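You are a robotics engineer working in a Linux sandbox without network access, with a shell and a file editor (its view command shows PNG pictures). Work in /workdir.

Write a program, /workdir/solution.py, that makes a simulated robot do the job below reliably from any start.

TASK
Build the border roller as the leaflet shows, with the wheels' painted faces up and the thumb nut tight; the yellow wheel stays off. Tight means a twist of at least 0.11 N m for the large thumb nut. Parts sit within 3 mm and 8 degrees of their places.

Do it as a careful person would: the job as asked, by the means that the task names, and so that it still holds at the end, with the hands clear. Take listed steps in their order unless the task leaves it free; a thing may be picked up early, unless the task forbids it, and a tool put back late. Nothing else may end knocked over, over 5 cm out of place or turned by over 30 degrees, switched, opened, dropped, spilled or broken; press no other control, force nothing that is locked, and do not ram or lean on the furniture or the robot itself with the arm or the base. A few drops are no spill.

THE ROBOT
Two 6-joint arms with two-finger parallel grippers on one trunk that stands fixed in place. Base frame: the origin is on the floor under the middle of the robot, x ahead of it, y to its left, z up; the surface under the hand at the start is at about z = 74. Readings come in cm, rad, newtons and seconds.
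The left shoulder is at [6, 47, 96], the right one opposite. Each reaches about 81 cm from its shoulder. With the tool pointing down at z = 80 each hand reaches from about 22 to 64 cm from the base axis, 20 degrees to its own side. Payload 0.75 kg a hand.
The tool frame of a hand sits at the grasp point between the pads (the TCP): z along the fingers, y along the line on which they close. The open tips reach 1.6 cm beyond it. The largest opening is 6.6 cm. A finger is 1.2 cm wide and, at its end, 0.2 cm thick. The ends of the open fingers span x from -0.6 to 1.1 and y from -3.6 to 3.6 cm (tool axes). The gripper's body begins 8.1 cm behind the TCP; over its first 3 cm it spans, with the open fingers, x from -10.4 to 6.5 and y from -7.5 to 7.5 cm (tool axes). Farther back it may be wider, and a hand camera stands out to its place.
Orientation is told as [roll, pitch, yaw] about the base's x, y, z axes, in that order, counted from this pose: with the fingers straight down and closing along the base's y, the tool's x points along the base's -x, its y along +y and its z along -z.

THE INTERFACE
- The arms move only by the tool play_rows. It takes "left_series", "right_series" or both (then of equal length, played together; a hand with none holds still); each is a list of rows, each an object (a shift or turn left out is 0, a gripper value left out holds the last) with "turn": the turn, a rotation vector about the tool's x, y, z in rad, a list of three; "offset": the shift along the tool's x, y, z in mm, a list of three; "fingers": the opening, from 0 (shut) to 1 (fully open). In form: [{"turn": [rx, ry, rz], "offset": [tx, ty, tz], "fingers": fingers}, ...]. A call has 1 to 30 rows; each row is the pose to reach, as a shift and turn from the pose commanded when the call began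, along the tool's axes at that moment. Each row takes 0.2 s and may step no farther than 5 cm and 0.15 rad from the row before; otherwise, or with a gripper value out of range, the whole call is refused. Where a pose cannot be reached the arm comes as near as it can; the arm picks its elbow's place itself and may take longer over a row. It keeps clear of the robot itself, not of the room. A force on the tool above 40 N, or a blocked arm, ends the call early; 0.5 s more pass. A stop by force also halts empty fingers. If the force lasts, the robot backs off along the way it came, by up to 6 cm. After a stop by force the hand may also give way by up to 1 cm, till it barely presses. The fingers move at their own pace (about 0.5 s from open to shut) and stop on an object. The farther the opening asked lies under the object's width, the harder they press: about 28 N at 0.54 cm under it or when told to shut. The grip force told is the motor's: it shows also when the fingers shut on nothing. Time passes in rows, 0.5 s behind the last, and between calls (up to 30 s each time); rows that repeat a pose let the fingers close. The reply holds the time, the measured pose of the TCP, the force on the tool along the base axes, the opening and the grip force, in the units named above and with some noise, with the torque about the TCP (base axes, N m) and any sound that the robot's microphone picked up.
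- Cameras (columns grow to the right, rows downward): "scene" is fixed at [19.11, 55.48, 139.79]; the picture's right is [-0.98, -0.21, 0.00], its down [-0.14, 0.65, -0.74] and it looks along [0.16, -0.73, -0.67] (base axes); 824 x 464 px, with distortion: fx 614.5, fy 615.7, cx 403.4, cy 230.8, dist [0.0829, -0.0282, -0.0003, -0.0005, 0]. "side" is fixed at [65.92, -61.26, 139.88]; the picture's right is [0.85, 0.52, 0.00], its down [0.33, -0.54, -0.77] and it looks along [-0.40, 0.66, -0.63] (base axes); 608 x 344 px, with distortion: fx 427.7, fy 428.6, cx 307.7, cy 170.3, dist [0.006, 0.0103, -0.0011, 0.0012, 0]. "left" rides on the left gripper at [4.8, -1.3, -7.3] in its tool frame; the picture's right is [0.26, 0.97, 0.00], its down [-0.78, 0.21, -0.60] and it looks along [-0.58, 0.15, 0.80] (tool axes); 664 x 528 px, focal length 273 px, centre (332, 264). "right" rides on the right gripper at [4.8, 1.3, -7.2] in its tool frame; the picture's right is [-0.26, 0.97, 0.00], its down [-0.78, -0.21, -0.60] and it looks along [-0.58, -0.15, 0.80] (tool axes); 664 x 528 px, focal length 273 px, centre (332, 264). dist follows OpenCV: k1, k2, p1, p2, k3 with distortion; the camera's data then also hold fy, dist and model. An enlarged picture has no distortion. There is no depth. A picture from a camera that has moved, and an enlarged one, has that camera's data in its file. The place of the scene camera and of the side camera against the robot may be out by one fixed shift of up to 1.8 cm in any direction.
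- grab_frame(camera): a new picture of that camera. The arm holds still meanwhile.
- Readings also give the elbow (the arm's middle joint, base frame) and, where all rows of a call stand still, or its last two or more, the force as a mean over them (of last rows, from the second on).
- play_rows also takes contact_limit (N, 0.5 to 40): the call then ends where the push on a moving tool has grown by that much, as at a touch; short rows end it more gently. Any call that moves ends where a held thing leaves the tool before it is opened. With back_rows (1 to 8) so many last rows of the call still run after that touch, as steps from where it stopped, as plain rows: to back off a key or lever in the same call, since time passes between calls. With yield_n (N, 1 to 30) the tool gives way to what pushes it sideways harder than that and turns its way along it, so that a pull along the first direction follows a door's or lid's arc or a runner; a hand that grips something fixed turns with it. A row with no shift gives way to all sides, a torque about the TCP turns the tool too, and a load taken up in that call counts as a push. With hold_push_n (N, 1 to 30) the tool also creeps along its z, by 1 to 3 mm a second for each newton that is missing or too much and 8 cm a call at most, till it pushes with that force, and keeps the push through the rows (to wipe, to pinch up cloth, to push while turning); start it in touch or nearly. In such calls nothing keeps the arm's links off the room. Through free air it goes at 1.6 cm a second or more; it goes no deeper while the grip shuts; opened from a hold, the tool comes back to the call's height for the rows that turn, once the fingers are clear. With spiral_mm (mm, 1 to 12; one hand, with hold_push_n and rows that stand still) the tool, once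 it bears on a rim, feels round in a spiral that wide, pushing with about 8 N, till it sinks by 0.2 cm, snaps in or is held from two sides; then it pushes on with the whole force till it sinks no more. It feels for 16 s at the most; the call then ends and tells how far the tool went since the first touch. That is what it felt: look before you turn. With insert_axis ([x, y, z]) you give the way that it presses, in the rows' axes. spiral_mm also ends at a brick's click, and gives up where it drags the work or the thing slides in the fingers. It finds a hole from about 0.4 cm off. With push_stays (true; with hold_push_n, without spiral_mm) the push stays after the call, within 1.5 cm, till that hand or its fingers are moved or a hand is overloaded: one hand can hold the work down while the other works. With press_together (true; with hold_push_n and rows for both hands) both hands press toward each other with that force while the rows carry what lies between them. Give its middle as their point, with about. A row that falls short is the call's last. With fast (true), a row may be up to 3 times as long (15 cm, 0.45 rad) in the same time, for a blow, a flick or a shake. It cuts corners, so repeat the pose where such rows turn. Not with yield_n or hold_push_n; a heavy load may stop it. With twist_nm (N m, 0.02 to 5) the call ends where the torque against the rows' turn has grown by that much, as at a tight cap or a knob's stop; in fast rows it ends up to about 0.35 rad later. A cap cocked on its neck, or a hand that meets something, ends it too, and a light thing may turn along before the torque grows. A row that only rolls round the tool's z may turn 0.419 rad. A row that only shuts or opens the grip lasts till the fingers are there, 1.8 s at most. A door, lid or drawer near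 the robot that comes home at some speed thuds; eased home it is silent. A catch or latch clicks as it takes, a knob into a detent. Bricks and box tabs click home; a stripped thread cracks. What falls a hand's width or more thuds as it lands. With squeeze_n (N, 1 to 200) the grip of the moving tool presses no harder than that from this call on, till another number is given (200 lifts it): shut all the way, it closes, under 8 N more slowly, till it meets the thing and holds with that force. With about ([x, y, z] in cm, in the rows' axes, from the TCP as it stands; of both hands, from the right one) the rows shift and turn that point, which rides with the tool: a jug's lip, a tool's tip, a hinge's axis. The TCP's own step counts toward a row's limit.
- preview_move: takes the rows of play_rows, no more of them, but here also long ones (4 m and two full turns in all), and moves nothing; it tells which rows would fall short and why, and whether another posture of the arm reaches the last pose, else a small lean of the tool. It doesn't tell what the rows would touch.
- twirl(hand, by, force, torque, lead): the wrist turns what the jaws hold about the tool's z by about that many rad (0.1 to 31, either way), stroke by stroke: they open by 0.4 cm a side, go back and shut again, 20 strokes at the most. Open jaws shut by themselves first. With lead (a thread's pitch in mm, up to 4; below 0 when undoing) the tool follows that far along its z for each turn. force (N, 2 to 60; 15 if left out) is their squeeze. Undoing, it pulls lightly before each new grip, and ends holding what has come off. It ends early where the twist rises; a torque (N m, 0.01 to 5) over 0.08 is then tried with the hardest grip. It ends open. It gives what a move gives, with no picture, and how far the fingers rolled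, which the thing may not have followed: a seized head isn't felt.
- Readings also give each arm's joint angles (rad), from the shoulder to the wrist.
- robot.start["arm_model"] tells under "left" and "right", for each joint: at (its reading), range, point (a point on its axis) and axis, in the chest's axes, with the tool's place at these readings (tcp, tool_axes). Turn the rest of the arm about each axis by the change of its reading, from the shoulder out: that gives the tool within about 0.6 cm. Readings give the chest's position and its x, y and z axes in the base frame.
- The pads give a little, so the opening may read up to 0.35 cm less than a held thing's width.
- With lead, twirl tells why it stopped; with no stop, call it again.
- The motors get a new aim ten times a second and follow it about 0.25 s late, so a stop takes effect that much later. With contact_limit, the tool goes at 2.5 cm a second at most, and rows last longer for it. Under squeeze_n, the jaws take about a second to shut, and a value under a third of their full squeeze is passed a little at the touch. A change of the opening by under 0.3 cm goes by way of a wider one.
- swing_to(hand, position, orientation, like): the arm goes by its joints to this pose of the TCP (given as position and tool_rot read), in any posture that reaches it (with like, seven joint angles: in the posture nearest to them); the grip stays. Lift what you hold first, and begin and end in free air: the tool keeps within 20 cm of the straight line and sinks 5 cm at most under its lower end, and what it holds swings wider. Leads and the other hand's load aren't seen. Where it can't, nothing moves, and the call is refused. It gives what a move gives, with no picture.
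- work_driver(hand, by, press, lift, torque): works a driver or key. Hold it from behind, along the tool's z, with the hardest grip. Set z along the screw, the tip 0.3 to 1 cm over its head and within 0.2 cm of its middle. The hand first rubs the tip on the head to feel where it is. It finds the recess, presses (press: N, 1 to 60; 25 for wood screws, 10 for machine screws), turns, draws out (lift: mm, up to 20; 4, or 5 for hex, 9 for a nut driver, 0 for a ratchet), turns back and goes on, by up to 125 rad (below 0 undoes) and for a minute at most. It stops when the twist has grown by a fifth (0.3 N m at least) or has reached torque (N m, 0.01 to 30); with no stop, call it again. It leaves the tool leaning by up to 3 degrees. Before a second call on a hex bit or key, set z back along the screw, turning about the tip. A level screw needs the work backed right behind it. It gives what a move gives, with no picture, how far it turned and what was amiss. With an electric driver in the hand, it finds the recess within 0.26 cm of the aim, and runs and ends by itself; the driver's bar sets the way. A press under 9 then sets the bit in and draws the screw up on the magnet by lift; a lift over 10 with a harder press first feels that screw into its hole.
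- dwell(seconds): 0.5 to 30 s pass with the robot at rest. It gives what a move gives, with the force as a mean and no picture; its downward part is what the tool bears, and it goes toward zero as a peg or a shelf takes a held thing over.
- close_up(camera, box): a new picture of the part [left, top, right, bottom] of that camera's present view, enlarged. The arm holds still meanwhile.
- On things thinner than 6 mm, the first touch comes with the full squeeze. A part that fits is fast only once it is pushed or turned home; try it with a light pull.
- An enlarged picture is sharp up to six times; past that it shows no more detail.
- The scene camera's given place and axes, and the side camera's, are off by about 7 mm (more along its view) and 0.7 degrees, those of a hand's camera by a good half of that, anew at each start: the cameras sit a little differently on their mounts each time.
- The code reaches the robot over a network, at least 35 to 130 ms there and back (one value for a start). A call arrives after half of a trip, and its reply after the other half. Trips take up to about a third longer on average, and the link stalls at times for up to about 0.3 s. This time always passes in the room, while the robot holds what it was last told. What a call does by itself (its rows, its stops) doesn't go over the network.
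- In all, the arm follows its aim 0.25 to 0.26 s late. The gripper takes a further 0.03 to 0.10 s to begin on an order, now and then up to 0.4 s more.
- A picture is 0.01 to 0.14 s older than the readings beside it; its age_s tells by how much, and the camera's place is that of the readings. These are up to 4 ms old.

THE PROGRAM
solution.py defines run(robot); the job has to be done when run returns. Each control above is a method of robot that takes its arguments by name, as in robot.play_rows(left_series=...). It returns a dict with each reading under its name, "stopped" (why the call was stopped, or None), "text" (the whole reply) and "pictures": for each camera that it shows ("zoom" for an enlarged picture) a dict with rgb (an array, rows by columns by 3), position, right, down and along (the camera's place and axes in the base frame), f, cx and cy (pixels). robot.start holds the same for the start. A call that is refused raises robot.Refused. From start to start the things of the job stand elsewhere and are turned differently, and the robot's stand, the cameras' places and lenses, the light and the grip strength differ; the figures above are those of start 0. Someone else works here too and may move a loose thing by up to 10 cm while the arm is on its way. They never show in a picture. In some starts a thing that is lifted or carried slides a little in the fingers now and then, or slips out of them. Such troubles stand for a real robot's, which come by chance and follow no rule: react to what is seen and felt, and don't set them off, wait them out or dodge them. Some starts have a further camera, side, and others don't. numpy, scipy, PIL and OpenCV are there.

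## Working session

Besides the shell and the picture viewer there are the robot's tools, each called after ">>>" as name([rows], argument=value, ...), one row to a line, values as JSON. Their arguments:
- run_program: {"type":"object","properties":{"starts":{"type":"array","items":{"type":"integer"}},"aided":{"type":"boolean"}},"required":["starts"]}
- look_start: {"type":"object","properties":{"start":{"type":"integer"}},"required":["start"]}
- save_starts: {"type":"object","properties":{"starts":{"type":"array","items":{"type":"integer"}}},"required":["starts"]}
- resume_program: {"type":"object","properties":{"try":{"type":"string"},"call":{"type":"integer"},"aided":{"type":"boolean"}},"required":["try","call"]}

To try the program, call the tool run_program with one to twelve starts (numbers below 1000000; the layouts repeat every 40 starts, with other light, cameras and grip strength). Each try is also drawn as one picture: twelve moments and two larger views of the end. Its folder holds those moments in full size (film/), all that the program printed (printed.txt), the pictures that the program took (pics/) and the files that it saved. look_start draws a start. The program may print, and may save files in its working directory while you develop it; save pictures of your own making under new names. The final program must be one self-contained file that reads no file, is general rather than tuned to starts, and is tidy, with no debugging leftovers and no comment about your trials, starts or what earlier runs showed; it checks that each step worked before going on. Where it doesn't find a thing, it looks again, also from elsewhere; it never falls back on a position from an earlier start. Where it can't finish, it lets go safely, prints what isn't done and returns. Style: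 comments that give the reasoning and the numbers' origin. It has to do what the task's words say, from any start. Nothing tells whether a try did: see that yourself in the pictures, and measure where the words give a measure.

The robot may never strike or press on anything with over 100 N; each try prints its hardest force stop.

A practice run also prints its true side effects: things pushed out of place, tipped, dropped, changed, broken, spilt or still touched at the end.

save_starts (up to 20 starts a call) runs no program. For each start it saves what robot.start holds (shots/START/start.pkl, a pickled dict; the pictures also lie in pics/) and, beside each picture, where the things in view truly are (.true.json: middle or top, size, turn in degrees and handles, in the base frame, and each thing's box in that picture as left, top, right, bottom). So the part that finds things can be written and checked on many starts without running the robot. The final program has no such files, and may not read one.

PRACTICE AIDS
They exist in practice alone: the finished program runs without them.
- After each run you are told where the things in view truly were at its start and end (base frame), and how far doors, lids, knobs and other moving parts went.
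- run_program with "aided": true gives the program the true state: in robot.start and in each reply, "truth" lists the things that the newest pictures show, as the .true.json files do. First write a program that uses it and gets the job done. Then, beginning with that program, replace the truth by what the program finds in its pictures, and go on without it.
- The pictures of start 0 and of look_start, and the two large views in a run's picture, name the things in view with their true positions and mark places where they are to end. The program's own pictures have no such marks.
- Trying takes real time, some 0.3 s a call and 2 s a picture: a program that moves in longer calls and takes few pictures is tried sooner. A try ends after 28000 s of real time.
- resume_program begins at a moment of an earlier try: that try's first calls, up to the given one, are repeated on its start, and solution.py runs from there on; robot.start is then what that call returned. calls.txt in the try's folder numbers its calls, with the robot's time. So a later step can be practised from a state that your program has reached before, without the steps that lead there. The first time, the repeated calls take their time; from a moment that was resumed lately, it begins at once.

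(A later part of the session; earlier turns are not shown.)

>>> run_program(starts=[13,22,31,18])

```text
start 13: the program ran to its end; ended at 117 s after 79 calls; force stops 0; side effects: roller wave is still touched; roller wave does not stay where it was left; picture: runs/010_start13/film.png
truly, at the start (base frame, cm): roller handle middle [34.0, 2.8, 79.1], turned -10.0 degrees; black spacer middle [45.6, 12.8, 74.4], turned 86.0 degrees; blue wave wheel middle [55.6, 20.0, 74.8], turned 88.0 degrees; black spacer middle [33.7, 15.3, 74.4], turned -63.0 degrees; green tree wheel middle [28.5, -9.5, 74.8], turned -134.0 degrees; black spacer middle [34.8, -20.9, 74.4], turned 2.0 degrees; red hill wheel middle [48.8, 2.5, 74.8], turned 107.0 degrees; large thumb nut middle [29.3, 21.2, 74.7], turned -20.0 degrees; red globe segment middle [35.6, -30.3, 79.9], turned -90.0 degrees; blue globe segment middle [27.4, -30.3, 79.9], turned -90.0 degrees; green globe segment middle [43.8, -30.3, 79.9], turned -90.0 degrees; drying board middle [39.7, -30.0, 74.9], turned -90.0 degrees; yellow road wheel middle [50.7, -7.0, 74.8], turned -129.0 degrees; purple globe segment middle [52.0, -30.3, 79.9], turned -90.0 degrees; globe pillar middle [43.2, -40.5, 84.0], turned 180.0 degrees; model hut middle [43.8, 47.8, 75.3], turned 180.0 degrees
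truly, at the end (base frame, cm): roller handle middle [34.1, 2.8, 79.1], turned -10.0 degrees; black spacer middle [45.6, 12.8, 74.4], turned 86.0 degrees; blue wave wheel middle [26.6, 0.1, 88.2], turned 13.0 degrees; black spacer middle [26.2, 4.1, 76.2], turned -79.0 degrees; green tree wheel middle [28.5, -9.5, 74.8], turned -134.0 degrees; black spacer middle [34.8, -20.9, 74.4], turned 2.0 degrees; red hill wheel middle [48.8, 2.5, 74.8], turned 107.0 degrees; large thumb nut middle [29.3, 21.2, 74.7], turned -20.0 degrees; blue globe segment middle [27.4, -30.3, 79.9], turned -90.0 degrees; yellow road wheel middle [50.7, -7.0, 74.8], turned -129.0 degrees; red globe segment middle [35.6, -30.3, 79.9], turned -90.0 degrees; green globe segment middle [43.8, -30.3, 79.9], turned -90.0 degrees; south cap middle [29.7, -43.0, 79.3], turned -90.0 degrees; drying board middle [39.7, -30.0, 74.9], turned -90.0 degrees; globe pillar middle [43.2, -40.5, 84.0], turned 180.0 degrees; purple globe segment middle [52.0, -30.3, 79.9], turned -90.0 degrees
eg [0.54 0.18 0.19] F [8.4, -15.1, -1.5] w 1.74
[87]      move to [25.89  4.24 13.37] err mm [-1.14 -0.39 -0.44] deg [-0.12 -0.05  0.1 ] F [1.1, -2.8, 4.5] w 1.74
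[88]      move to [25.89  4.24 12.87] err mm [-0.83  0.94 -1.13] deg [0.55 0.3  0.1 ] F [-1.9, 4.2, 2.3] w 1.74
[89]      move to [25.89  4.24 12.47] err mm [1.02 0.07 0.91] deg [ 0.35 -0.15  0.07] F [1.9, -2.5, 5.3] w 1.74
[90]      move to [25.89  4.24 11.67] err mm [0.96 0.55 0.45] deg [-0.15 -0.06 -0.14] F [0.5, -2.3, 4.8] w 1.74
[91]      move to [25.89  4.24 10.87] err mm [ 0.05 -1.1   1.04] deg [-0.26 -0.16  0.31] F [1.6, -0.8, 4.0] w 1.74
[92]      move to [25.89  4.24 10.07] err mm [ 0.25 -0.65  0.45] deg [-0.21 -0.23  0.31] F [1.1, -3.0, 4.2] w 1.74
[94]      move to [25.89  4.24  3.67] err mm [1.74 0.25 0.68] deg [-0.44 -0.18 -0.18] F [0.4, -2.6, 4.1] w 1.74
[98]      move to [26.06  4.34 15.1 ] err mm [-0.14 -0.1   0.11] deg [-0.19 -0.1   0.39] F [-0.7, 2.1, -6.8] w 3.58
[99]      travel to [29.21  1.09 15.32] err mm [ 0.23 -0.35  2.64] deg [-0.48 -0.12  0.08] w 3.58
[100]      move to [29.21  1.09 14.32] err mm [ 0.35 -0.76 -2.14] deg [-0.03  0.05 -0.28] F [2.2, -2.9, 5.8] w 3.58
[100]   axle [1.4  0.62] 0.3 [0.95 0.01] 0.83
[100] cost 2.170301094870344
[100] PICK blue [55.52 20.02 75.6 ] left -30.0 10.0
[104]      travel to [55.37 20.1  15.1 ] err mm [ 1.02 -1.04  1.38] deg [-0.   -0.55 -0.37] w 6.59
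[104]   find blue [0.51 0.03 0.  ] 0.87 blue
[106]      move to [55.42 20.11  5.48] err mm [-0.39  0.82 -2.44] deg [0.3  0.17 0.02] F [3.4, -2.3, 5.1] w 6.59
[106]   find blue [-0.4   0.53  0.  ] 0.85 blue
[107]      move to [55.38 20.16  3.78] err mm [ 0.07  0.63 -0.27] deg [0.21 0.21 0.1 ] F [3.8, -3.0, 4.7] w 6.59
[108]      move to [55.38 20.16  2.68] err mm [ 0.34  0.16 -0.01] deg [-0.06  0.04 -0.  ] F [0.9, 0.4, 3.9] w 6.59
[109]      move to [55.38 20.16  1.98] err mm [-0.33 -0.01 -0.32] deg [-0.05  0.11 -0.22] F [3.1, -1.6, 4.3] w 6.59
[112]      move to [55.35 20.17 15.1 ] err mm [-0.29 -0.88 -5.21] deg [ 0.23  0.5  -0.19] F [-1.1, 0.1, -7.8] w 5.11
[112]   in hand [-0.57  0.63  0.1 ] [ 0.05  0.21 -0.01] 0.88 at [-0.19  0.08  0.39] w 5.11
[112] THREAD blue -105.0
[116]      travel to [26.3   0.54 16.08] err mm [-1.55  1.06 -1.33] deg [0.15 0.14 0.01] w 5.11
[117]      move to [26.3   0.54 15.08] err mm [ 1.14 -0.61  2.24] deg [-0.45 -0.13 -0.21] F [0.5, -2.1, 4.8] w 5.11
[117]   axle [-4.65 -8.79] 0.15 [-2.1  -6.63] 0.02
[117] FAILED the axle with its stack is not where it was

start 22: the program ran to its end; ended at 105 s after 68 calls; force stops 0; side effects: none; picture: runs/010_start22/film.png
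truly, at the start (base frame, cm): roller handle middle [31.5, -4.5, 79.1], turned -155.0 degrees; black spacer middle [20.8, 12.8, 74.4], turned 71.0 degrees; blue wave wheel middle [48.0, -1.3, 74.8], turned -34.0 degrees; black spacer middle [45.0, 18.4, 74.4], turned 16.0 degrees; green tree wheel middle [27.7, -16.2, 74.8], turned -46.0 degrees; black spacer middle [38.2, 7.0, 74.4], turned -110.0 degrees; red hill wheel middle [27.8, 8.5, 74.8], turned 33.0 degrees; large thumb nut middle [31.3, 17.8, 74.7], turned -45.0 degrees; green globe segment middle [38.8, -35.3, 79.9], turned -90.0 degrees; purple globe segment middle [47.0, -35.3, 79.9], turned -90.0 degrees; red globe segment middle [30.6, -35.3, 79.9], turned -90.0 degrees; drying board middle [34.7, -35.0, 74.9], turned -90.0 degrees; yellow road wheel middle [45.7, -12.0, 74.8], turned -129.0 degrees; blue globe segment middle [22.4, -35.3, 79.9], turned -90.0 degrees; globe pillar middle [38.2, -45.5, 84.0], turned -180.0 degrees; leaflet middle [64.8, -5.7, 87.3], turned -93.0 degrees
truly, at the end (base frame, cm): roller handle middle [31.5, -4.4, 79.1], turned -155.0 degrees; black spacer middle [20.8, 12.8, 74.4], turned 71.0 degrees; blue wave wheel middle [48.0, -1.3, 74.8], turned -34.0 degrees; black spacer middle [38.7, -1.0, 76.2], turned 176.0 degrees; green tree wheel middle [27.7, -16.2, 74.8], turned -46.0 degrees; black spacer middle [38.2, 7.0, 74.4], turned -110.0 degrees; red hill wheel middle [27.8, 8.5, 74.8], turned 33.0 degrees; large thumb nut middle [31.3, 17.8, 74.7], turned -45.0 degrees; yellow road wheel middle [45.7, -12.0, 74.8], turned -129.0 degrees; red globe segment middle [30.6, -35.3, 79.9], turned -90.0 degrees; blue globe segment middle [22.4, -35.3, 79.9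], turned -90.0 degrees; leaflet middle [64.8, -5.7, 87.3], turned -93.0 degrees; green globe segment middle [38.8, -35.3, 79.9], turned -90.0 degrees; drying board middle [34.7, -35.0, 74.9], turned -90.0 degrees; purple globe segment middle [47.0, -35.3, 79.9], turned -90.0 degrees; globe pillar middle [38.2, -45.5, 84.0], turned -180.0 degrees
7.77  5.33] err mm [1.06 0.64 0.7 ] deg [ 0.28 -0.02  0.08] F [0.1, 1.2, 4.0] w 3.59
[72]   find spacer [0.64 0.03 0.  ] 0.67 spacer
[74]      move to [45.16 17.77  3.63] err mm [0.31 0.18 0.52] deg [-0.09 -0.22 -0.06] F [1.2, -0.6, 5.0] w 3.59
[75]      move to [45.16 17.77  2.53] err mm [ 0.66 -0.56  0.58] deg [0.06 0.08 0.11] F [-12.4, 9.6, 4.3] w 3.59
[76]      move to [45.16 17.77  1.83] err mm [ 2.19 -1.2   1.75] deg [-0.26 -0.44 -0.01] F [2.9, -2.4, 4.4] w 3.59
[79]      move to [45.38 17.66 15.1 ] err mm [ -1.43   1.56 -10.16] deg [0.77 0.72 0.18] F [-1.2, 1.1, -7.4] w 1.78
[79]   in hand [ 0.45  1.89 -0.27] [ 0.86 -0.87  0.15] 0.89 at [0.27 0.05 1.23] w 1.78
[79] THREAD spacer 105.0
[81]      move to [45.24 17.82 15.1 ] err mm [-1.3  -0.22 -2.13] deg [ 0.03  0.5  -0.23] F [-1.6, 1.1, -7.4] w 1.78
[88]      travel to [35.32  2.68 15.1 ] err mm [-0.63 -0.74 -2.9 ] deg [0.2  0.27 0.12] w 1.78
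[89]      move to [35.32  2.68 13.54] err mm [-0.34 -0.97 -0.13] deg [-0.08 -0.11  0.04] F [0.5, -1.7, 4.3] w 1.78
[89]   axle [4.69 4.24] 0.72 [4.53 4.3 ] 0.82
[89]   in hand [ 0.03 -0.01 -0.01] [0.11 0.13 0.02] 0.83 at [0.27 0.05 1.23] w 1.78
[91]      move to [38.17 -0.88 14.46] err mm [-0.98 -0.84  1.38] deg [-0.06 -0.01 -0.19] F [-12.2, 16.0, -2.8] w 1.78
[92]      move to [38.17 -0.88 13.56] err mm [-0.23  1.12 -1.81] deg [ 0.18  0.   -0.28] F [2.5, -4.1, 4.8] w 1.78
[93]      move to [38.17 -0.88 13.06] err mm [-0.19  0.09  0.21] deg [ 0.08 -0.07 -0.29] F [3.6, -2.8, 4.5] w 1.78
[94]      move to [38.17 -0.88 12.66] err mm [ 0.26 -0.34  0.42] deg [ 0.03 -0.02  0.24] F [0.0, -1.6, 4.0] w 1.78
[95]      move to [38.17 -0.88 11.86] err mm [-0.08  0.74  0.33] deg [ 0.2  -0.02  0.19] F [3.1, -3.5, 4.9] w 1.78
[96]      move to [38.17 -0.88 11.06] err mm [0.16 1.21 0.34] deg [0.25 0.   0.13] F [2.1, -3.3, 4.7] w 1.78
[97]      move to [38.17 -0.88 10.26] err mm [ 0.46  0.77 -0.86] deg [0.25 0.02 0.07] F [-0.1, -0.4, 4.5] w 1.78
[99]      move to [38.17 -0.88  3.86] err mm [ 0.1   0.55 -0.88] deg [ 0.21  0.03 -0.43] F [1.7, -3.7, 6.7] w 1.78
[103]      move to [38.18 -0.8  15.1 ] err mm [1.38 0.74 0.34] deg [0.07 0.2  0.13] F [-0.9, 1.4, -6.5] w 3.57
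[104]      travel to [35.78  3.12 15.1 ] err mm [1.56 0.66 0.57] deg [-0.33 -0.11 -0.18] w 3.57
[105]      move to [35.78  3.12 13.53] err mm [1.55 1.17 1.36] deg [ 0.1  -0.03 -0.09] F [1.9, -2.1, 5.6] w 3.57
[105]   axle [ 3.93 -7.02] 0.23 [ 5.58 -3.51] 0.06
[105] FAILED the axle with its stack is not where it was

start 31: the program ran to its end; ended at 72 s after 40 calls; force stops 0; side effects: none; picture: runs/010_start31/film.png
truly, at the start (base frame, cm): roller handle middle [33.3, -10.1, 79.1], turned -101.0 degrees; black spacer middle [24.9, 6.3, 74.4], turned -46.0 degrees; blue wave wheel middle [25.0, 16.9, 74.8], turned -131.0 degrees; black spacer middle [20.9, -1.6, 74.4], turned 3.0 degrees; green tree wheel middle [47.4, 13.6, 74.8], turned 15.0 degrees; black spacer middle [48.0, -17.8, 74.4], turned 86.0 degrees; red hill wheel middle [36.2, 24.7, 74.8], turned 6.0 degrees; large thumb nut middle [49.9, 4.1, 74.7], turned 125.0 degrees; yellow road wheel middle [45.7, -7.0, 74.8], turned -129.0 degrees; red globe segment middle [30.6, -30.3, 79.9], turned -90.0 degrees; green globe segment middle [38.8, -30.3, 79.9], turned -90.0 degrees; model hut middle [38.8, 47.8, 75.3], turned 180.0 degrees; blue globe segment middle [22.4, -30.3, 79.9], turned -90.0 degrees; purple globe segment middle [47.0, -30.3, 79.9], turned -90.0 degrees; drying board middle [34.7, -30.0, 74.9], turned -90.0 degrees; lighthouse tower middle [40.8, 53.4, 76.2], turned -175.0 degrees
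truly, at the end (base frame, cm): roller handle middle [33.3, -10.1, 79.1], turned -101.0 degrees; black spacer middle [24.9, 6.3, 74.4], turned -46.0 degrees; blue wave wheel middle [25.0, 16.9, 74.8], turned -131.0 degrees; black spacer middle [20.9, -1.6, 74.4], turned 3.0 degrees; green tree wheel middle [47.4, 13.6, 74.8], turned 15.0 degrees; black spacer middle [51.1, -12.0, 74.4], turned 86.0 degrees; red hill wheel middle [36.2, 24.7, 74.8], turned 6.0 degrees; large thumb nut middle [49.9, 4.1, 74.7], turned 125.0 degrees; yellow road wheel middle [45.7, -7.0, 74.8], turned -129.0 degrees; purple globe segment middle [47.0, -30.3, 79.9], turned -90.0 degrees; green globe segment middle [38.8, -30.3, 79.9], turned -90.0 degrees; drying board middle [34.7, -30.0, 74.9], turned -90.0 degrees; red globe segment middle [30.6, -30.3, 79.9], turned -90.0 degrees; globe pillar middle [38.2, -40.5, 84.0], turned -180.0 degrees; leaflet middle [66.2, 0.9, 87.3], turned -89.0 degrees; blue globe segment middle [22.4, -30.3, 79.9], turned -90.0 degrees
     travel to [46. 22. 28.] err mm [ 1.   0.4 -0.4] deg [-0.    0.11  0.11] w 6.58
[13]      travel to [42. 12. 21.] err mm [-0.3 -1.2  1.5] deg [ 0.   -0.06 -0.16] w 6.58
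[17]      travel to [36.  3. 20.] err mm [-0.4 -0.6 -0.2] deg [ 0.16 -0.05  0.08] w 6.58
[20]      travel to [28. 20. 20.] err mm [1.2 0.1 4.6] deg [-0.52 -0.67  0.  ] w 6.58
[23]      travel to [46. 12. 20.] err mm [-2.  -0.7  0.7] deg [-0.26  0.12  0.  ] w 6.58
[26]      travel to [44.  8. 19.] err mm [ 0.1  0.9 -6.1] deg [ 0.61  0.32 -0.05] w 6.58
[28]      travel to [30. 22. 22.] err mm [-0.  -0.6  4.7] deg [-0.76 -0.21 -0.1 ] w 6.58
[33]      travel to [27. 30. 32.] err mm [-0.2  1.8  5.9] deg [-0.5  -0.62  0.3 ] w 6.58
[35]      travel to [ 32. -20.  30.] err mm [1.5 0.5 3.2] deg [ 0.27 -0.57  0.19] w 6.61
[37]      travel to [ 46. -22.  28.] err mm [ 0.4 -0.3  0.5] deg [-0.   -0.17 -0.17] w 6.61
[42]      travel to [ 42. -12.  21.] err mm [ 0.9  1.1 -4.9] deg [-0.56  0.41  0.23] w 6.61
[46]      travel to [36. -3. 20.] err mm [-0.9 -0.1 -0.8] deg [0.02 0.31 0.02] w 6.61
[48]      travel to [ 28. -20.  20.] err mm [-2.8 -0.   1.3] deg [ 0.54 -0.21 -0.23] w 6.61
[52]      travel to [ 46. -12.  20.] err mm [ 0.9 -0.7 -0.4] deg [-0.01 -0.13  0.14] w 6.61
[54]      travel to [44. -8. 19.] err mm [-0.2  0.1 -5.7] deg [-0.52  0.54  0.02] w 6.61
[57]      travel to [ 30. -22.  22.] err mm [0.2 1.4 5.5] deg [ 0.64 -0.53  0.05] w 6.61
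[57] survey [('blue', [24.8, 17.1]), ('green', [47.2, 13.7]), ('red', [36.1, 24.7]), ('yellow', [45.5, -6.9]), ('spacer', [20.7, -1.5]), ('spacer', [24.6, 6.4]), ('spacer', [47.8, -17.8]), ('nut', [49.7, 4.2]), ('handle', [34.6, -2.4])] -102.0 0.9302111 0.2975675042781112 {'leaflet': np.float64(53.710725629724045), 'board': np.float64(-25.199999999999775), 'left': np.float64(26.800000000000978), 'near': np.float64(18.199999999999978)}
[57]   errors [ 0.43  0.22 -0.   -1.26  0.37 -0.07] [ 4.08 -3.12 -1.63] [-0.18  0.14  0.12]
[57]   errors [-0.87 -0.09 -0.19  2.24  1.39  0.96] [-5.99 -6.6   8.15] [-0.14  0.23  0.23]
[57] cost 0.7552719063228042
[57] PICK spacer [ 47.81 -17.79  74.8 ] right 90.0 0.0
[70]      travel to [ 47.81 -17.79  15.1 ] err mm [ 0.66 -1.45  0.01] deg [-0.32 -0.   -0.14] w 3.59
[70]   find spacer [-0.3   0.46  0.  ] 0.68 spacer
[72]      move to [ 47.78 -17.75   5.25] err mm [-1.57  0.33  0.6 ] deg [ 0.19  0.18 -0.13] F [2.5, 2.1, 4.8] w 3.59
[72]   find spacer [ 2.55 -2.67  0.  ] 0.02 spacer
[72] FAILED the spacer part is not where it was

start 18: the program ran to its end; ended at 110 s after 78 calls; force stops 0; side effects: roller wave is still touched; roller wave does not stay where it was left; picture: runs/010_start18/film.png
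truly, at the start (base frame, cm): roller handle middle [28.1, -5.2, 79.1], turned -165.0 degrees; black spacer middle [19.9, -19.0, 74.4], turned 49.0 degrees; blue wave wheel middle [45.9, -2.6, 74.8], turned 7.0 degrees; black spacer middle [29.0, -20.7, 74.4], turned 43.0 degrees; green tree wheel middle [35.1, 7.0, 74.8], turned -101.0 degrees; black spacer middle [29.2, -26.5, 74.4], turned 48.0 degrees; red hill wheel middle [46.9, 13.6, 74.8], turned -53.0 degrees; large thumb nut middle [35.5, 13.6, 74.7], turned -74.0 degrees; yellow road wheel middle [45.7, -12.0, 74.8], turned -129.0 degrees; red globe segment middle [30.6, -35.3, 79.9], turned -90.0 degrees; green globe segment middle [38.8, -35.3, 79.9], turned -90.0 degrees; blue globe segment middle [22.4, -35.3, 79.9], turned -90.0 degrees; purple globe segment middle [47.0, -35.3, 79.9], turned -90.0 degrees; drying board middle [34.7, -35.0, 74.9], turned -90.0 degrees; model hut middle [38.8, 42.8, 75.3], turned 180.0 degrees; leaflet middle [66.6, -6.6, 87.3], turned -100.0 degrees
truly, at the end (base frame, cm): roller handle middle [28.1, -5.1, 79.1], turned -164.0 degrees; black spacer middle [19.9, -19.0, 74.4], turned 49.0 degrees; blue wave wheel middle [38.5, -0.4, 88.1], turned -9.0 degrees; black spacer middle [35.8, -3.0, 76.2], turned -45.0 degrees; green tree wheel middle [35.1, 7.0, 74.8], turned -101.0 degrees; black spacer middle [29.2, -26.5, 74.4], turned 48.0 degrees; red hill wheel middle [46.9, 13.6, 74.8], turned -53.0 degrees; large thumb nut middle [35.5, 13.6, 74.7], turned -74.0 degrees; yellow road wheel middle [45.7, -12.0, 74.8], turned -129.0 degrees; leaflet middle [66.6, -6.6, 87.3], turned -100.0 degrees; model hut middle [38.8, 42.8, 75.3], turned 180.0 degrees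; green globe segment middle [38.8, -35.3, 79.9], turned -90.0 degrees; red globe segment middle [30.6, -35.3, 79.9], turned -90.0 degrees; purple globe segment middle [47.0, -35.3, 79.9], turned -90.0 degrees; drying board middle [34.7, -35.0, 74.9], turned -90.0 degrees; long sand layer middle [34.0, 52.4, 74.5], turned -90.0 degrees
.23 -0.51] deg [-0.37  0.29  0.  ] F [11.6, 14.1, 2.0] w 1.78
[82]      move to [35.82 -2.78 13.15] err mm [ 0.05 -1.27 -2.59] deg [-0.06 -0.09 -0.14] F [2.9, 3.3, 4.9] w 1.78
[82]      move to [35.82 -2.78 12.65] err mm [-0.02 -0.36 -2.76] deg [-0.05  0.18  0.19] F [-5.4, -6.8, 1.3] w 1.78
[83]      move to [35.82 -2.78 12.25] err mm [-0.43  0.23 -1.18] deg [-0.19  0.1   0.19] F [-3.0, -5.2, 2.3] w 1.78
[85]      move to [35.82 -2.78 11.45] err mm [ 1.53 -0.96 -0.96] deg [-0.11  0.19 -0.25] F [3.4, 7.0, 3.6] w 1.78
[86]      move to [35.82 -2.78 10.65] err mm [0.23 0.73 2.35] deg [-0.12  0.2  -0.27] F [2.3, 3.1, 4.9] w 1.78
[87]      move to [35.82 -2.78  9.85] err mm [-0.14  0.82  3.16] deg [-0.13  0.19 -0.19] F [2.6, 3.2, 4.3] w 1.78
[89]      move to [35.82 -2.78  3.45] err mm [0.01 1.23 3.43] deg [-0.13  0.09 -0.28] F [1.9, 4.3, 4.4] w 1.78
[92]      move to [35.8  -2.73 15.1 ] err mm [ 0.14  1.87 -4.84] deg [-0.49  0.41  0.07] F [-1.7, -1.7, -6.3] w 3.63
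[94]      travel to [39.6  -4.97 15.31] err mm [1.25 0.07 2.08] deg [ 0.25 -0.27 -0.31] w 3.63
[94]      move to [39.6  -4.97 14.31] err mm [-0.75  1.15  1.16] deg [-0.01 -0.16  0.1 ] F [2.8, 3.9, 4.4] w 3.63
[94]   axle [0.74 1.08] 0.56 [0.45 1.51] 0.83
[94] cost 8.445496053555193
[94] PICK blue [45.82 -2.1  75.6 ] right 75.0 15.0
[99]      travel to [45.76 -2.35 15.1 ] err mm [-0.6  -3.71 -3.9 ] deg [-0.71  0.41  0.02] w 6.61
[99]   find blue [0.03 0.29 0.  ] 0.88 blue
[100]      move to [45.76 -2.32  5.5 ] err mm [0.99 0.32 1.21] deg [ 0.11 -0.04 -0.05] F [3.0, 2.9, 4.7] w 6.61
[100]   find blue [-0.43 -0.36  0.  ] 0.86 blue
[102]      move to [45.72 -2.36  3.8 ] err mm [0.56 0.02 0.7 ] deg [-0.08 -0.03  0.17] F [3.1, 2.7, 4.6] w 6.61
[103]      move to [45.72 -2.36  2.7 ] err mm [ 0.37 -0.23 -0.6 ] deg [-0.11 -0.09  0.11] F [3.9, 3.9, 4.6] w 6.61
[104]      move to [45.72 -2.36  2.  ] err mm [-1.27 -0.04  0.61] deg [-0.03  0.28 -0.04] F [2.9, 2.5, 3.3] w 6.61
[107]      move to [45.61 -2.33 15.1 ] err mm [-1.54 -1.01 -0.62] deg [0.01 0.31 0.08] F [-1.4, -1.1, -7.1] w 5.03
[107]   in hand [ 0.01  1.74 -1.64] [-0.14  0.02  0.04] 0.88 at [-0.16  0.05  0.36] w 5.03
[107] THREAD blue 60.0
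[109]      travel to [38.31 -0.49 16.37] err mm [ 1.07 -0.34 -1.03] deg [-0.21  0.03  0.04] w 5.03
[110]      move to [38.31 -0.49 15.37] err mm [-0.33  1.58 -0.79] deg [ 0.25 -0.04 -0.27] F [1.7, 1.3, 3.6] w 5.03
[110]   axle [6.7  1.04] 0.25 [3.01 0.71] 0.05
[110] FAILED the axle with its stack is not where it was
```

```bash
cd /workdir; ls; wc -l src/*; cat src/a_base.py
```

```text
dev
pics
runs
shots
solution.py
src
start0
  265 src/a_base.py
  129 src/b_see.py
  172 src/c_find.py
  109 src/d_plan.py
  229 src/e_job.py
    6 src/z_survey.txt
  910 total
"""Builds the border roller: spacer, blue, spacer, green, spacer, red wheel, thumb nut.

Lengths are in cm and angles in rad, in the base frame, unless a comment says otherwise.
"""
from collections import namedtuple

import cv2
import numpy as np
from scipy import ndimage
from scipy.optimize import least_squares
from scipy.spatial.transform import Rotation

TABLE = 74.0
UP = np.array([0.0, 0.0, 1.0])
TOOL_DOWN = np.diag([-1.0, 1.0, -1.0])   # the tool's axes at roll = pitch = yaw = 0
JOINTS = [0, 1, 3, 4, 5, 6]              # the third joint reading is a dummy
OPENING = 6.6
FINGER_TIP = 1.6                         # how far the tips reach beyond the TCP
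WRIST = 20.0                             # how far the wrist lies behind it
import pickle, time #DEV
np.set_printoptions(precision=2, suppress=True, linewidth=200) #DEV
LOG = [] #DEV
def say(*a): print(f"[{LOG[-1][5] if LOG else 0:.0f}]", *a, flush=True) #DEV


class Trouble(Exception):
    """The job cannot go on."""


class Setback(Exception):
    """A step did not work; the things have to be looked at afresh."""


def rot(vector):
    return Rotation.from_rotvec(vector).as_matrix()


def rot_vector(matrix):
    return Rotation.from_matrix(matrix).as_rotvec()


def wrap(angle):
    return (angle + np.pi) % (2 * np.pi) - np.pi


def heading(angle):
    return np.stack([np.cos(angle), np.sin(angle), np.zeros_like(angle)], -1)


def at(xy, height):
    """The point at that height above the table."""
    return np.array([xy[0], xy[1], TABLE + height])


def flat_distance(a, b):
    return float(np.hypot(a[0] - b[0], a[1] - b[1]))


def attitude(yaw, lean=0.0):
    """Tool axes with the jaws closing level, the hand camera facing the heading `yaw`,
    and the fingers leaning towards that heading."""
    c, s, cl, sl = np.cos(yaw), np.sin(yaw), np.cos(lean), np.sin(lean)
    return np.array([[-c * cl, -s, c * sl], [-s * cl, c, s * sl], [-sl, 0.0, -cl]])


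# ---------------------------------------------------------------- the arms

class Chain:
    """One arm's kinematics, from robot.start["arm_model"]."""

    def __init__(self, start, side):
        model = start["arm_model"][side]
        chest_axes = np.array(start["chest axes"], float).T
        chest = np.array(start["chest position"], float)
        self.home = np.array(model["at"])[JOINTS]
        self.limits = np.array(model["range"])[JOINTS]
        self.points = np.array(model["point"])[JOINTS] @ chest_axes.T + chest
        self.axes = np.array(model["axis"])[JOINTS] @ chest_axes.T
        self.axes /= np.linalg.norm(self.axes, axis=1)[:, None]
        self.tcp = chest_axes @ np.array(model["tcp"]) + chest
        self.tool = Rotation.from_matrix(chest_axes @ np.array(model["tool_axes"]).T).as_matrix()

    def _links(self, q):
        turns = rot(self.axes * (q - self.home)[:, None])
        R, t, points, axes = np.eye(3), np.zeros(3), [], []
        for point, axis, turn in zip(self.points, self.axes, turns):
            points.append(R @ point + t)
            axes.append(R @ axis)
            t = t + R @ (point - turn @ point)
            R = R @ turn
        return R @ self.tcp + t, R @ self.tool, np.array(points), np.array(axes)

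    def forward(self, q):
        return self._links(q)[:2]

    def inverse(self, p, R, q):
        """Joint angles near q for the pose, and the error left (turns count with the lever
        from wrist to TCP)."""
        for _ in range(60):
            now_p, now_R, points, axes = self._links(q)
            error = np.r_[p - now_p, WRIST * rot_vector(R @ now_R.T)]
            if np.linalg.norm(error) < 1e-4:
                break
            jac = np.vstack([np.cross(axes, now_p - points).T, WRIST * axes.T])
            step = np.linalg.solve(jac.T @ jac + 0.05 * np.eye(6), jac.T @ error)
            q = np.clip(q + step * min(1, 0.3 / np.abs(step).max()), *self.limits.T)
        return q, np.linalg.norm(error)


class Arm:
    """An arm with its hand camera. p and R are the tool's true pose: the readings, put
    right by `errors` (six joint offsets, the camera's shift and its turn on the mount)."""

    # Command minus reading of each joint after it has moved in its minus and in its plus
    # direction. Friction makes the two differ; gravity shifts both at shoulder and elbow.
    LAG = np.array([[-0.003, -0.048, -0.02, -0.002, -0.003, -0.002], [0.003, -0.008, 0.0, 0.002, 0.003, 0.002]])

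    def __init__(self, robot, side):
        self.robot, self.side = robot, side
        self.sign = 1 if side == "left" else -1
        self.chain = Chain(robot.start, side)
        self.shoulder = self.chain.points[1]
        self.errors = np.zeros(12)
        self.lag = self.LAG.copy()
        self._take(robot.start)
        self.command = self.q + self.LAG.mean(0)
        self.picture = robot.start["pictures"][side]
        p, R = self.chain.forward(self.q)
        axes = np.array([self.picture[name] for name in ("right", "down", "along")], float).T
        self.mount_p = R.T @ (self.picture["position"] - p)
        self.mount_R = Rotation.from_matrix(R.T @ axes).as_matrix()
        self.mat_colour = np.ones(3)
        self.clear = None      # where in its picture the open fingers leave the view free

    def _take(self, reply):
        """The pose is read finer than the joints are, so the joints are found from it."""
        self.reply = reply
        p = np.array(reply[self.side + "_position"], float)
        R = Rotation.from_euler("xyz", reply[self.side + "_tool_rot"]).as_matrix() @ TOOL_DOWN
        self.q = self.chain.inverse(p, R, np.array(reply[self.side + "_joint angles"])[JOINTS])[0]
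        self.width = reply[self.side + "_grip_width"]

    @property
    def p(self):
        return self.chain.forward(self.q + self.errors[:6])[0]

    @property
    def R(self):
        return self.chain.forward(self.q + self.errors[:6])[1]

    def camera_pose(self, q, errors=None):
        errors = self.errors if errors is None else errors
        p, R = self.chain.forward(q + errors[:6])
        return p + R @ (self.mount_p + errors[6:9]), R @ self.mount_R @ rot(errors[9:])

    def outward(self, p):
        """The heading from the shoulder to p."""
        return np.arctan2(p[..., 1] - self.shoulder[1], p[..., 0] - self.shoulder[0])

    def roll(self, p, R):
        """About how far the wrist is rolled in that pose."""
        return wrap(np.arctan2(-R[..., 0, 1], R[..., 1, 1]) - self.outward(p - WRIST * R[..., 2]))

    def joints_for(self, p, R):
        """Joint readings at which the tool truly has this pose, elbow up."""
        seed = np.array([-self.sign * self.outward(p - WRIST * R[:, 2]), 0.5, 1.2, 0, 1.3, self.sign * self.roll(p, R)])
        q, error = self.chain.inverse(p, R, np.clip(seed, *self.chain.limits.T))
        if error > 0.05:
            raise Trouble(f"the {self.side} arm cannot reach {np.round(p, 1)}")
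        return q - self.errors[:6]

    def anchor(self):
        """Rows count from the commanded pose, which is not told: command a known one.
        For free air only."""
        self.command = self.q + self.LAG.mean(0)
        p, R = self.chain.forward(self.command)
        rpy = Rotation.from_matrix(R @ TOOL_DOWN).as_euler("xyz")
        self._take(self.robot.swing_to(hand=self.side, position=p.tolist(), orientation=rpy.tolist()))

    def play(self, path, opening=None, **options):
        """Commands the joint vectors in `path`, with rows put in between to stay well under
        the limits of 5 cm and 0.15 rad a row."""
        poses, before = [], self.command
        for q in path:
            (p, R), (last_p, last_R) = self.chain.forward(q), self.chain.forward(before)
            count = int(max(np.linalg.norm(p - last_p) / 4, np.linalg.norm(rot_vector(R @ last_R.T)) / 0.135)) + 1
            poses += [before + (q - before) * (step + 1) / count for step in range(count)]
            before = q
        for first in range(0, len(poses), 25):
            part = poses[first:first + 25]
            base_p, base_R = self.chain.forward(self.command)
            rows = []
            for q in part:
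                p, R = self.chain.forward(q)
                rows.append({"offset": (10 * base_R.T @ (p - base_p)).tolist(),
                             "turn": rot_vector(base_R.T @ R).tolist()})
                if opening is not None:
                    rows[-1]["fingers"] = float(min(1, opening / OPENING))
            q0 = self.q #DEV
            self._take(self.robot.play_rows(**{self.side + "_series": rows}, **options))
            self.command = part[-1]
            LOG.append((self.side, q0, self.q, self.command, len(rows), self.reply["clock"], self.reply[self.side + "_ft_force"], self.width)) #DEV
            if self.reply["stopped"]:
                say("STOPPED", self.reply["text"]) #DEV
                self.command = self.q + self.LAG.mean(0)
                raise Setback(f"the {self.side} arm was stopped: {self.reply['stopped']}")

    def follow(self, goals, opening=None, learn=True):
        """Takes the joints through `goals`. Each is commanded ahead by its lag for the way
        it goes, and in free air that lag is learnt anew from where the joint comes to rest."""
        path, before, lag, way = [], self.q, self.command - self.q, np.zeros(6)
        for goal in goals:
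            way = np.where(np.abs(goal - before) > 3e-4, np.sign(goal - before), way)
            lag = np.where(way > 0, self.lag[1], np.where(way < 0, self.lag[0], lag))
            path.append(goal + lag)
            before = goal
        self.play(path + path[-1:], opening)
        if learn:
            seen = np.clip(self.command - self.q, self.LAG[0] - 0.02, self.LAG[1] + 0.02)
            self.lag += 0.7 * (seen - self.lag) * np.array([way < 0, way > 0])

    def move(self, p, R=None, pace=2.5, opening=None, learn=True):
        """The TCP goes to p along a straight line, at `pace` cm a row."""
        from_p, from_R = self.p, self.R
        turn = np.zeros(3) if R is None else rot_vector(R @ from_R.T)
        count = int(max(np.linalg.norm(p - from_p) / pace, np.linalg.norm(turn) / 0.1)) + 1
        q, goals = self.q + self.errors[:6], []
        for share in np.arange(1, count + 1) / count:
            q = self.chain.inverse(from_p + share * (p - from_p), rot(share * turn) @ from_R, q)[0]
            goals.append(q - self.errors[:6])
        self.follow(goals, opening, learn)
        if self.verbose: say("     move to", p - TABLE * UP, "err mm", 10 * (self.p - p), "deg", 57.3 * rot_vector(self.R @ (rot(turn) @ from_R).T), "F", self.reply[self.side + "_ft_force"], "w", self.width) #DEV
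    verbose = True #DEV

    def travel(self, p, R, opening=None):
        """A long move through free air, straight in joint space but never below its ends."""
        goal = self.joints_for(p, R)
        count = int(max(np.linalg.norm(p - self.p) / 3, np.abs(goal - self.q).max() / 0.11)) + 1
        goals = []
        for share in np.arange(1, count + 1) / count:
            q = self.q + share * (goal - self.q) + self.errors[:6]
            via_p, via_R = self.chain.forward(q)
            via_p[2] = max(via_p[2], self.p[2] + share * (p[2] - self.p[2]))
            goals.append(self.chain.inverse(via_p, via_R, q)[0] - self.errors[:6])
        self.follow(goals, opening)
        if self.verbose: say("     travel to", p - TABLE * UP, "err mm", 10 * (self.p - p), "deg", 57.3 * rot_vector(self.R @ R.T), "w", self.width) #DEV

    def jaws(self, opening, **options):
        self.play([self.command] * 3, opening, **options)

    def look(self, centre=None, radius=3.0):
        """A picture of the hand camera, enlarged to a ball round `centre` if that is given."""
        if centre is None:
            return View(self.robot.grab_frame(camera=self.side)["pictures"][self.side], self)
        c, R = self.camera_pose(self.q)
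        x, y, z = (centre - c) @ R
        pic = self.picture
        rows, columns = pic["rgb"].shape[:2]
        z = max(z, 1.0)
        u, v = pic["cx"] + pic["f"] * x / z, pic["cy"] + pic["f"] * y / z
        # Off its axis the wide lens stretches a ball by 1 / cos of the angle.
        half = min(pic["f"] * radius * np.linalg.norm([x, y, z]) / z ** 2, rows / 2)
        u, v = np.clip(u, half, columns - half), np.clip(v, half, rows - half)
        box = [int(u - half), int(v - half), int(u + half), int(v + half)]
        return View(self.robot.close_up(camera=self.side, box=box)["pictures"]["zoom"], self)
```

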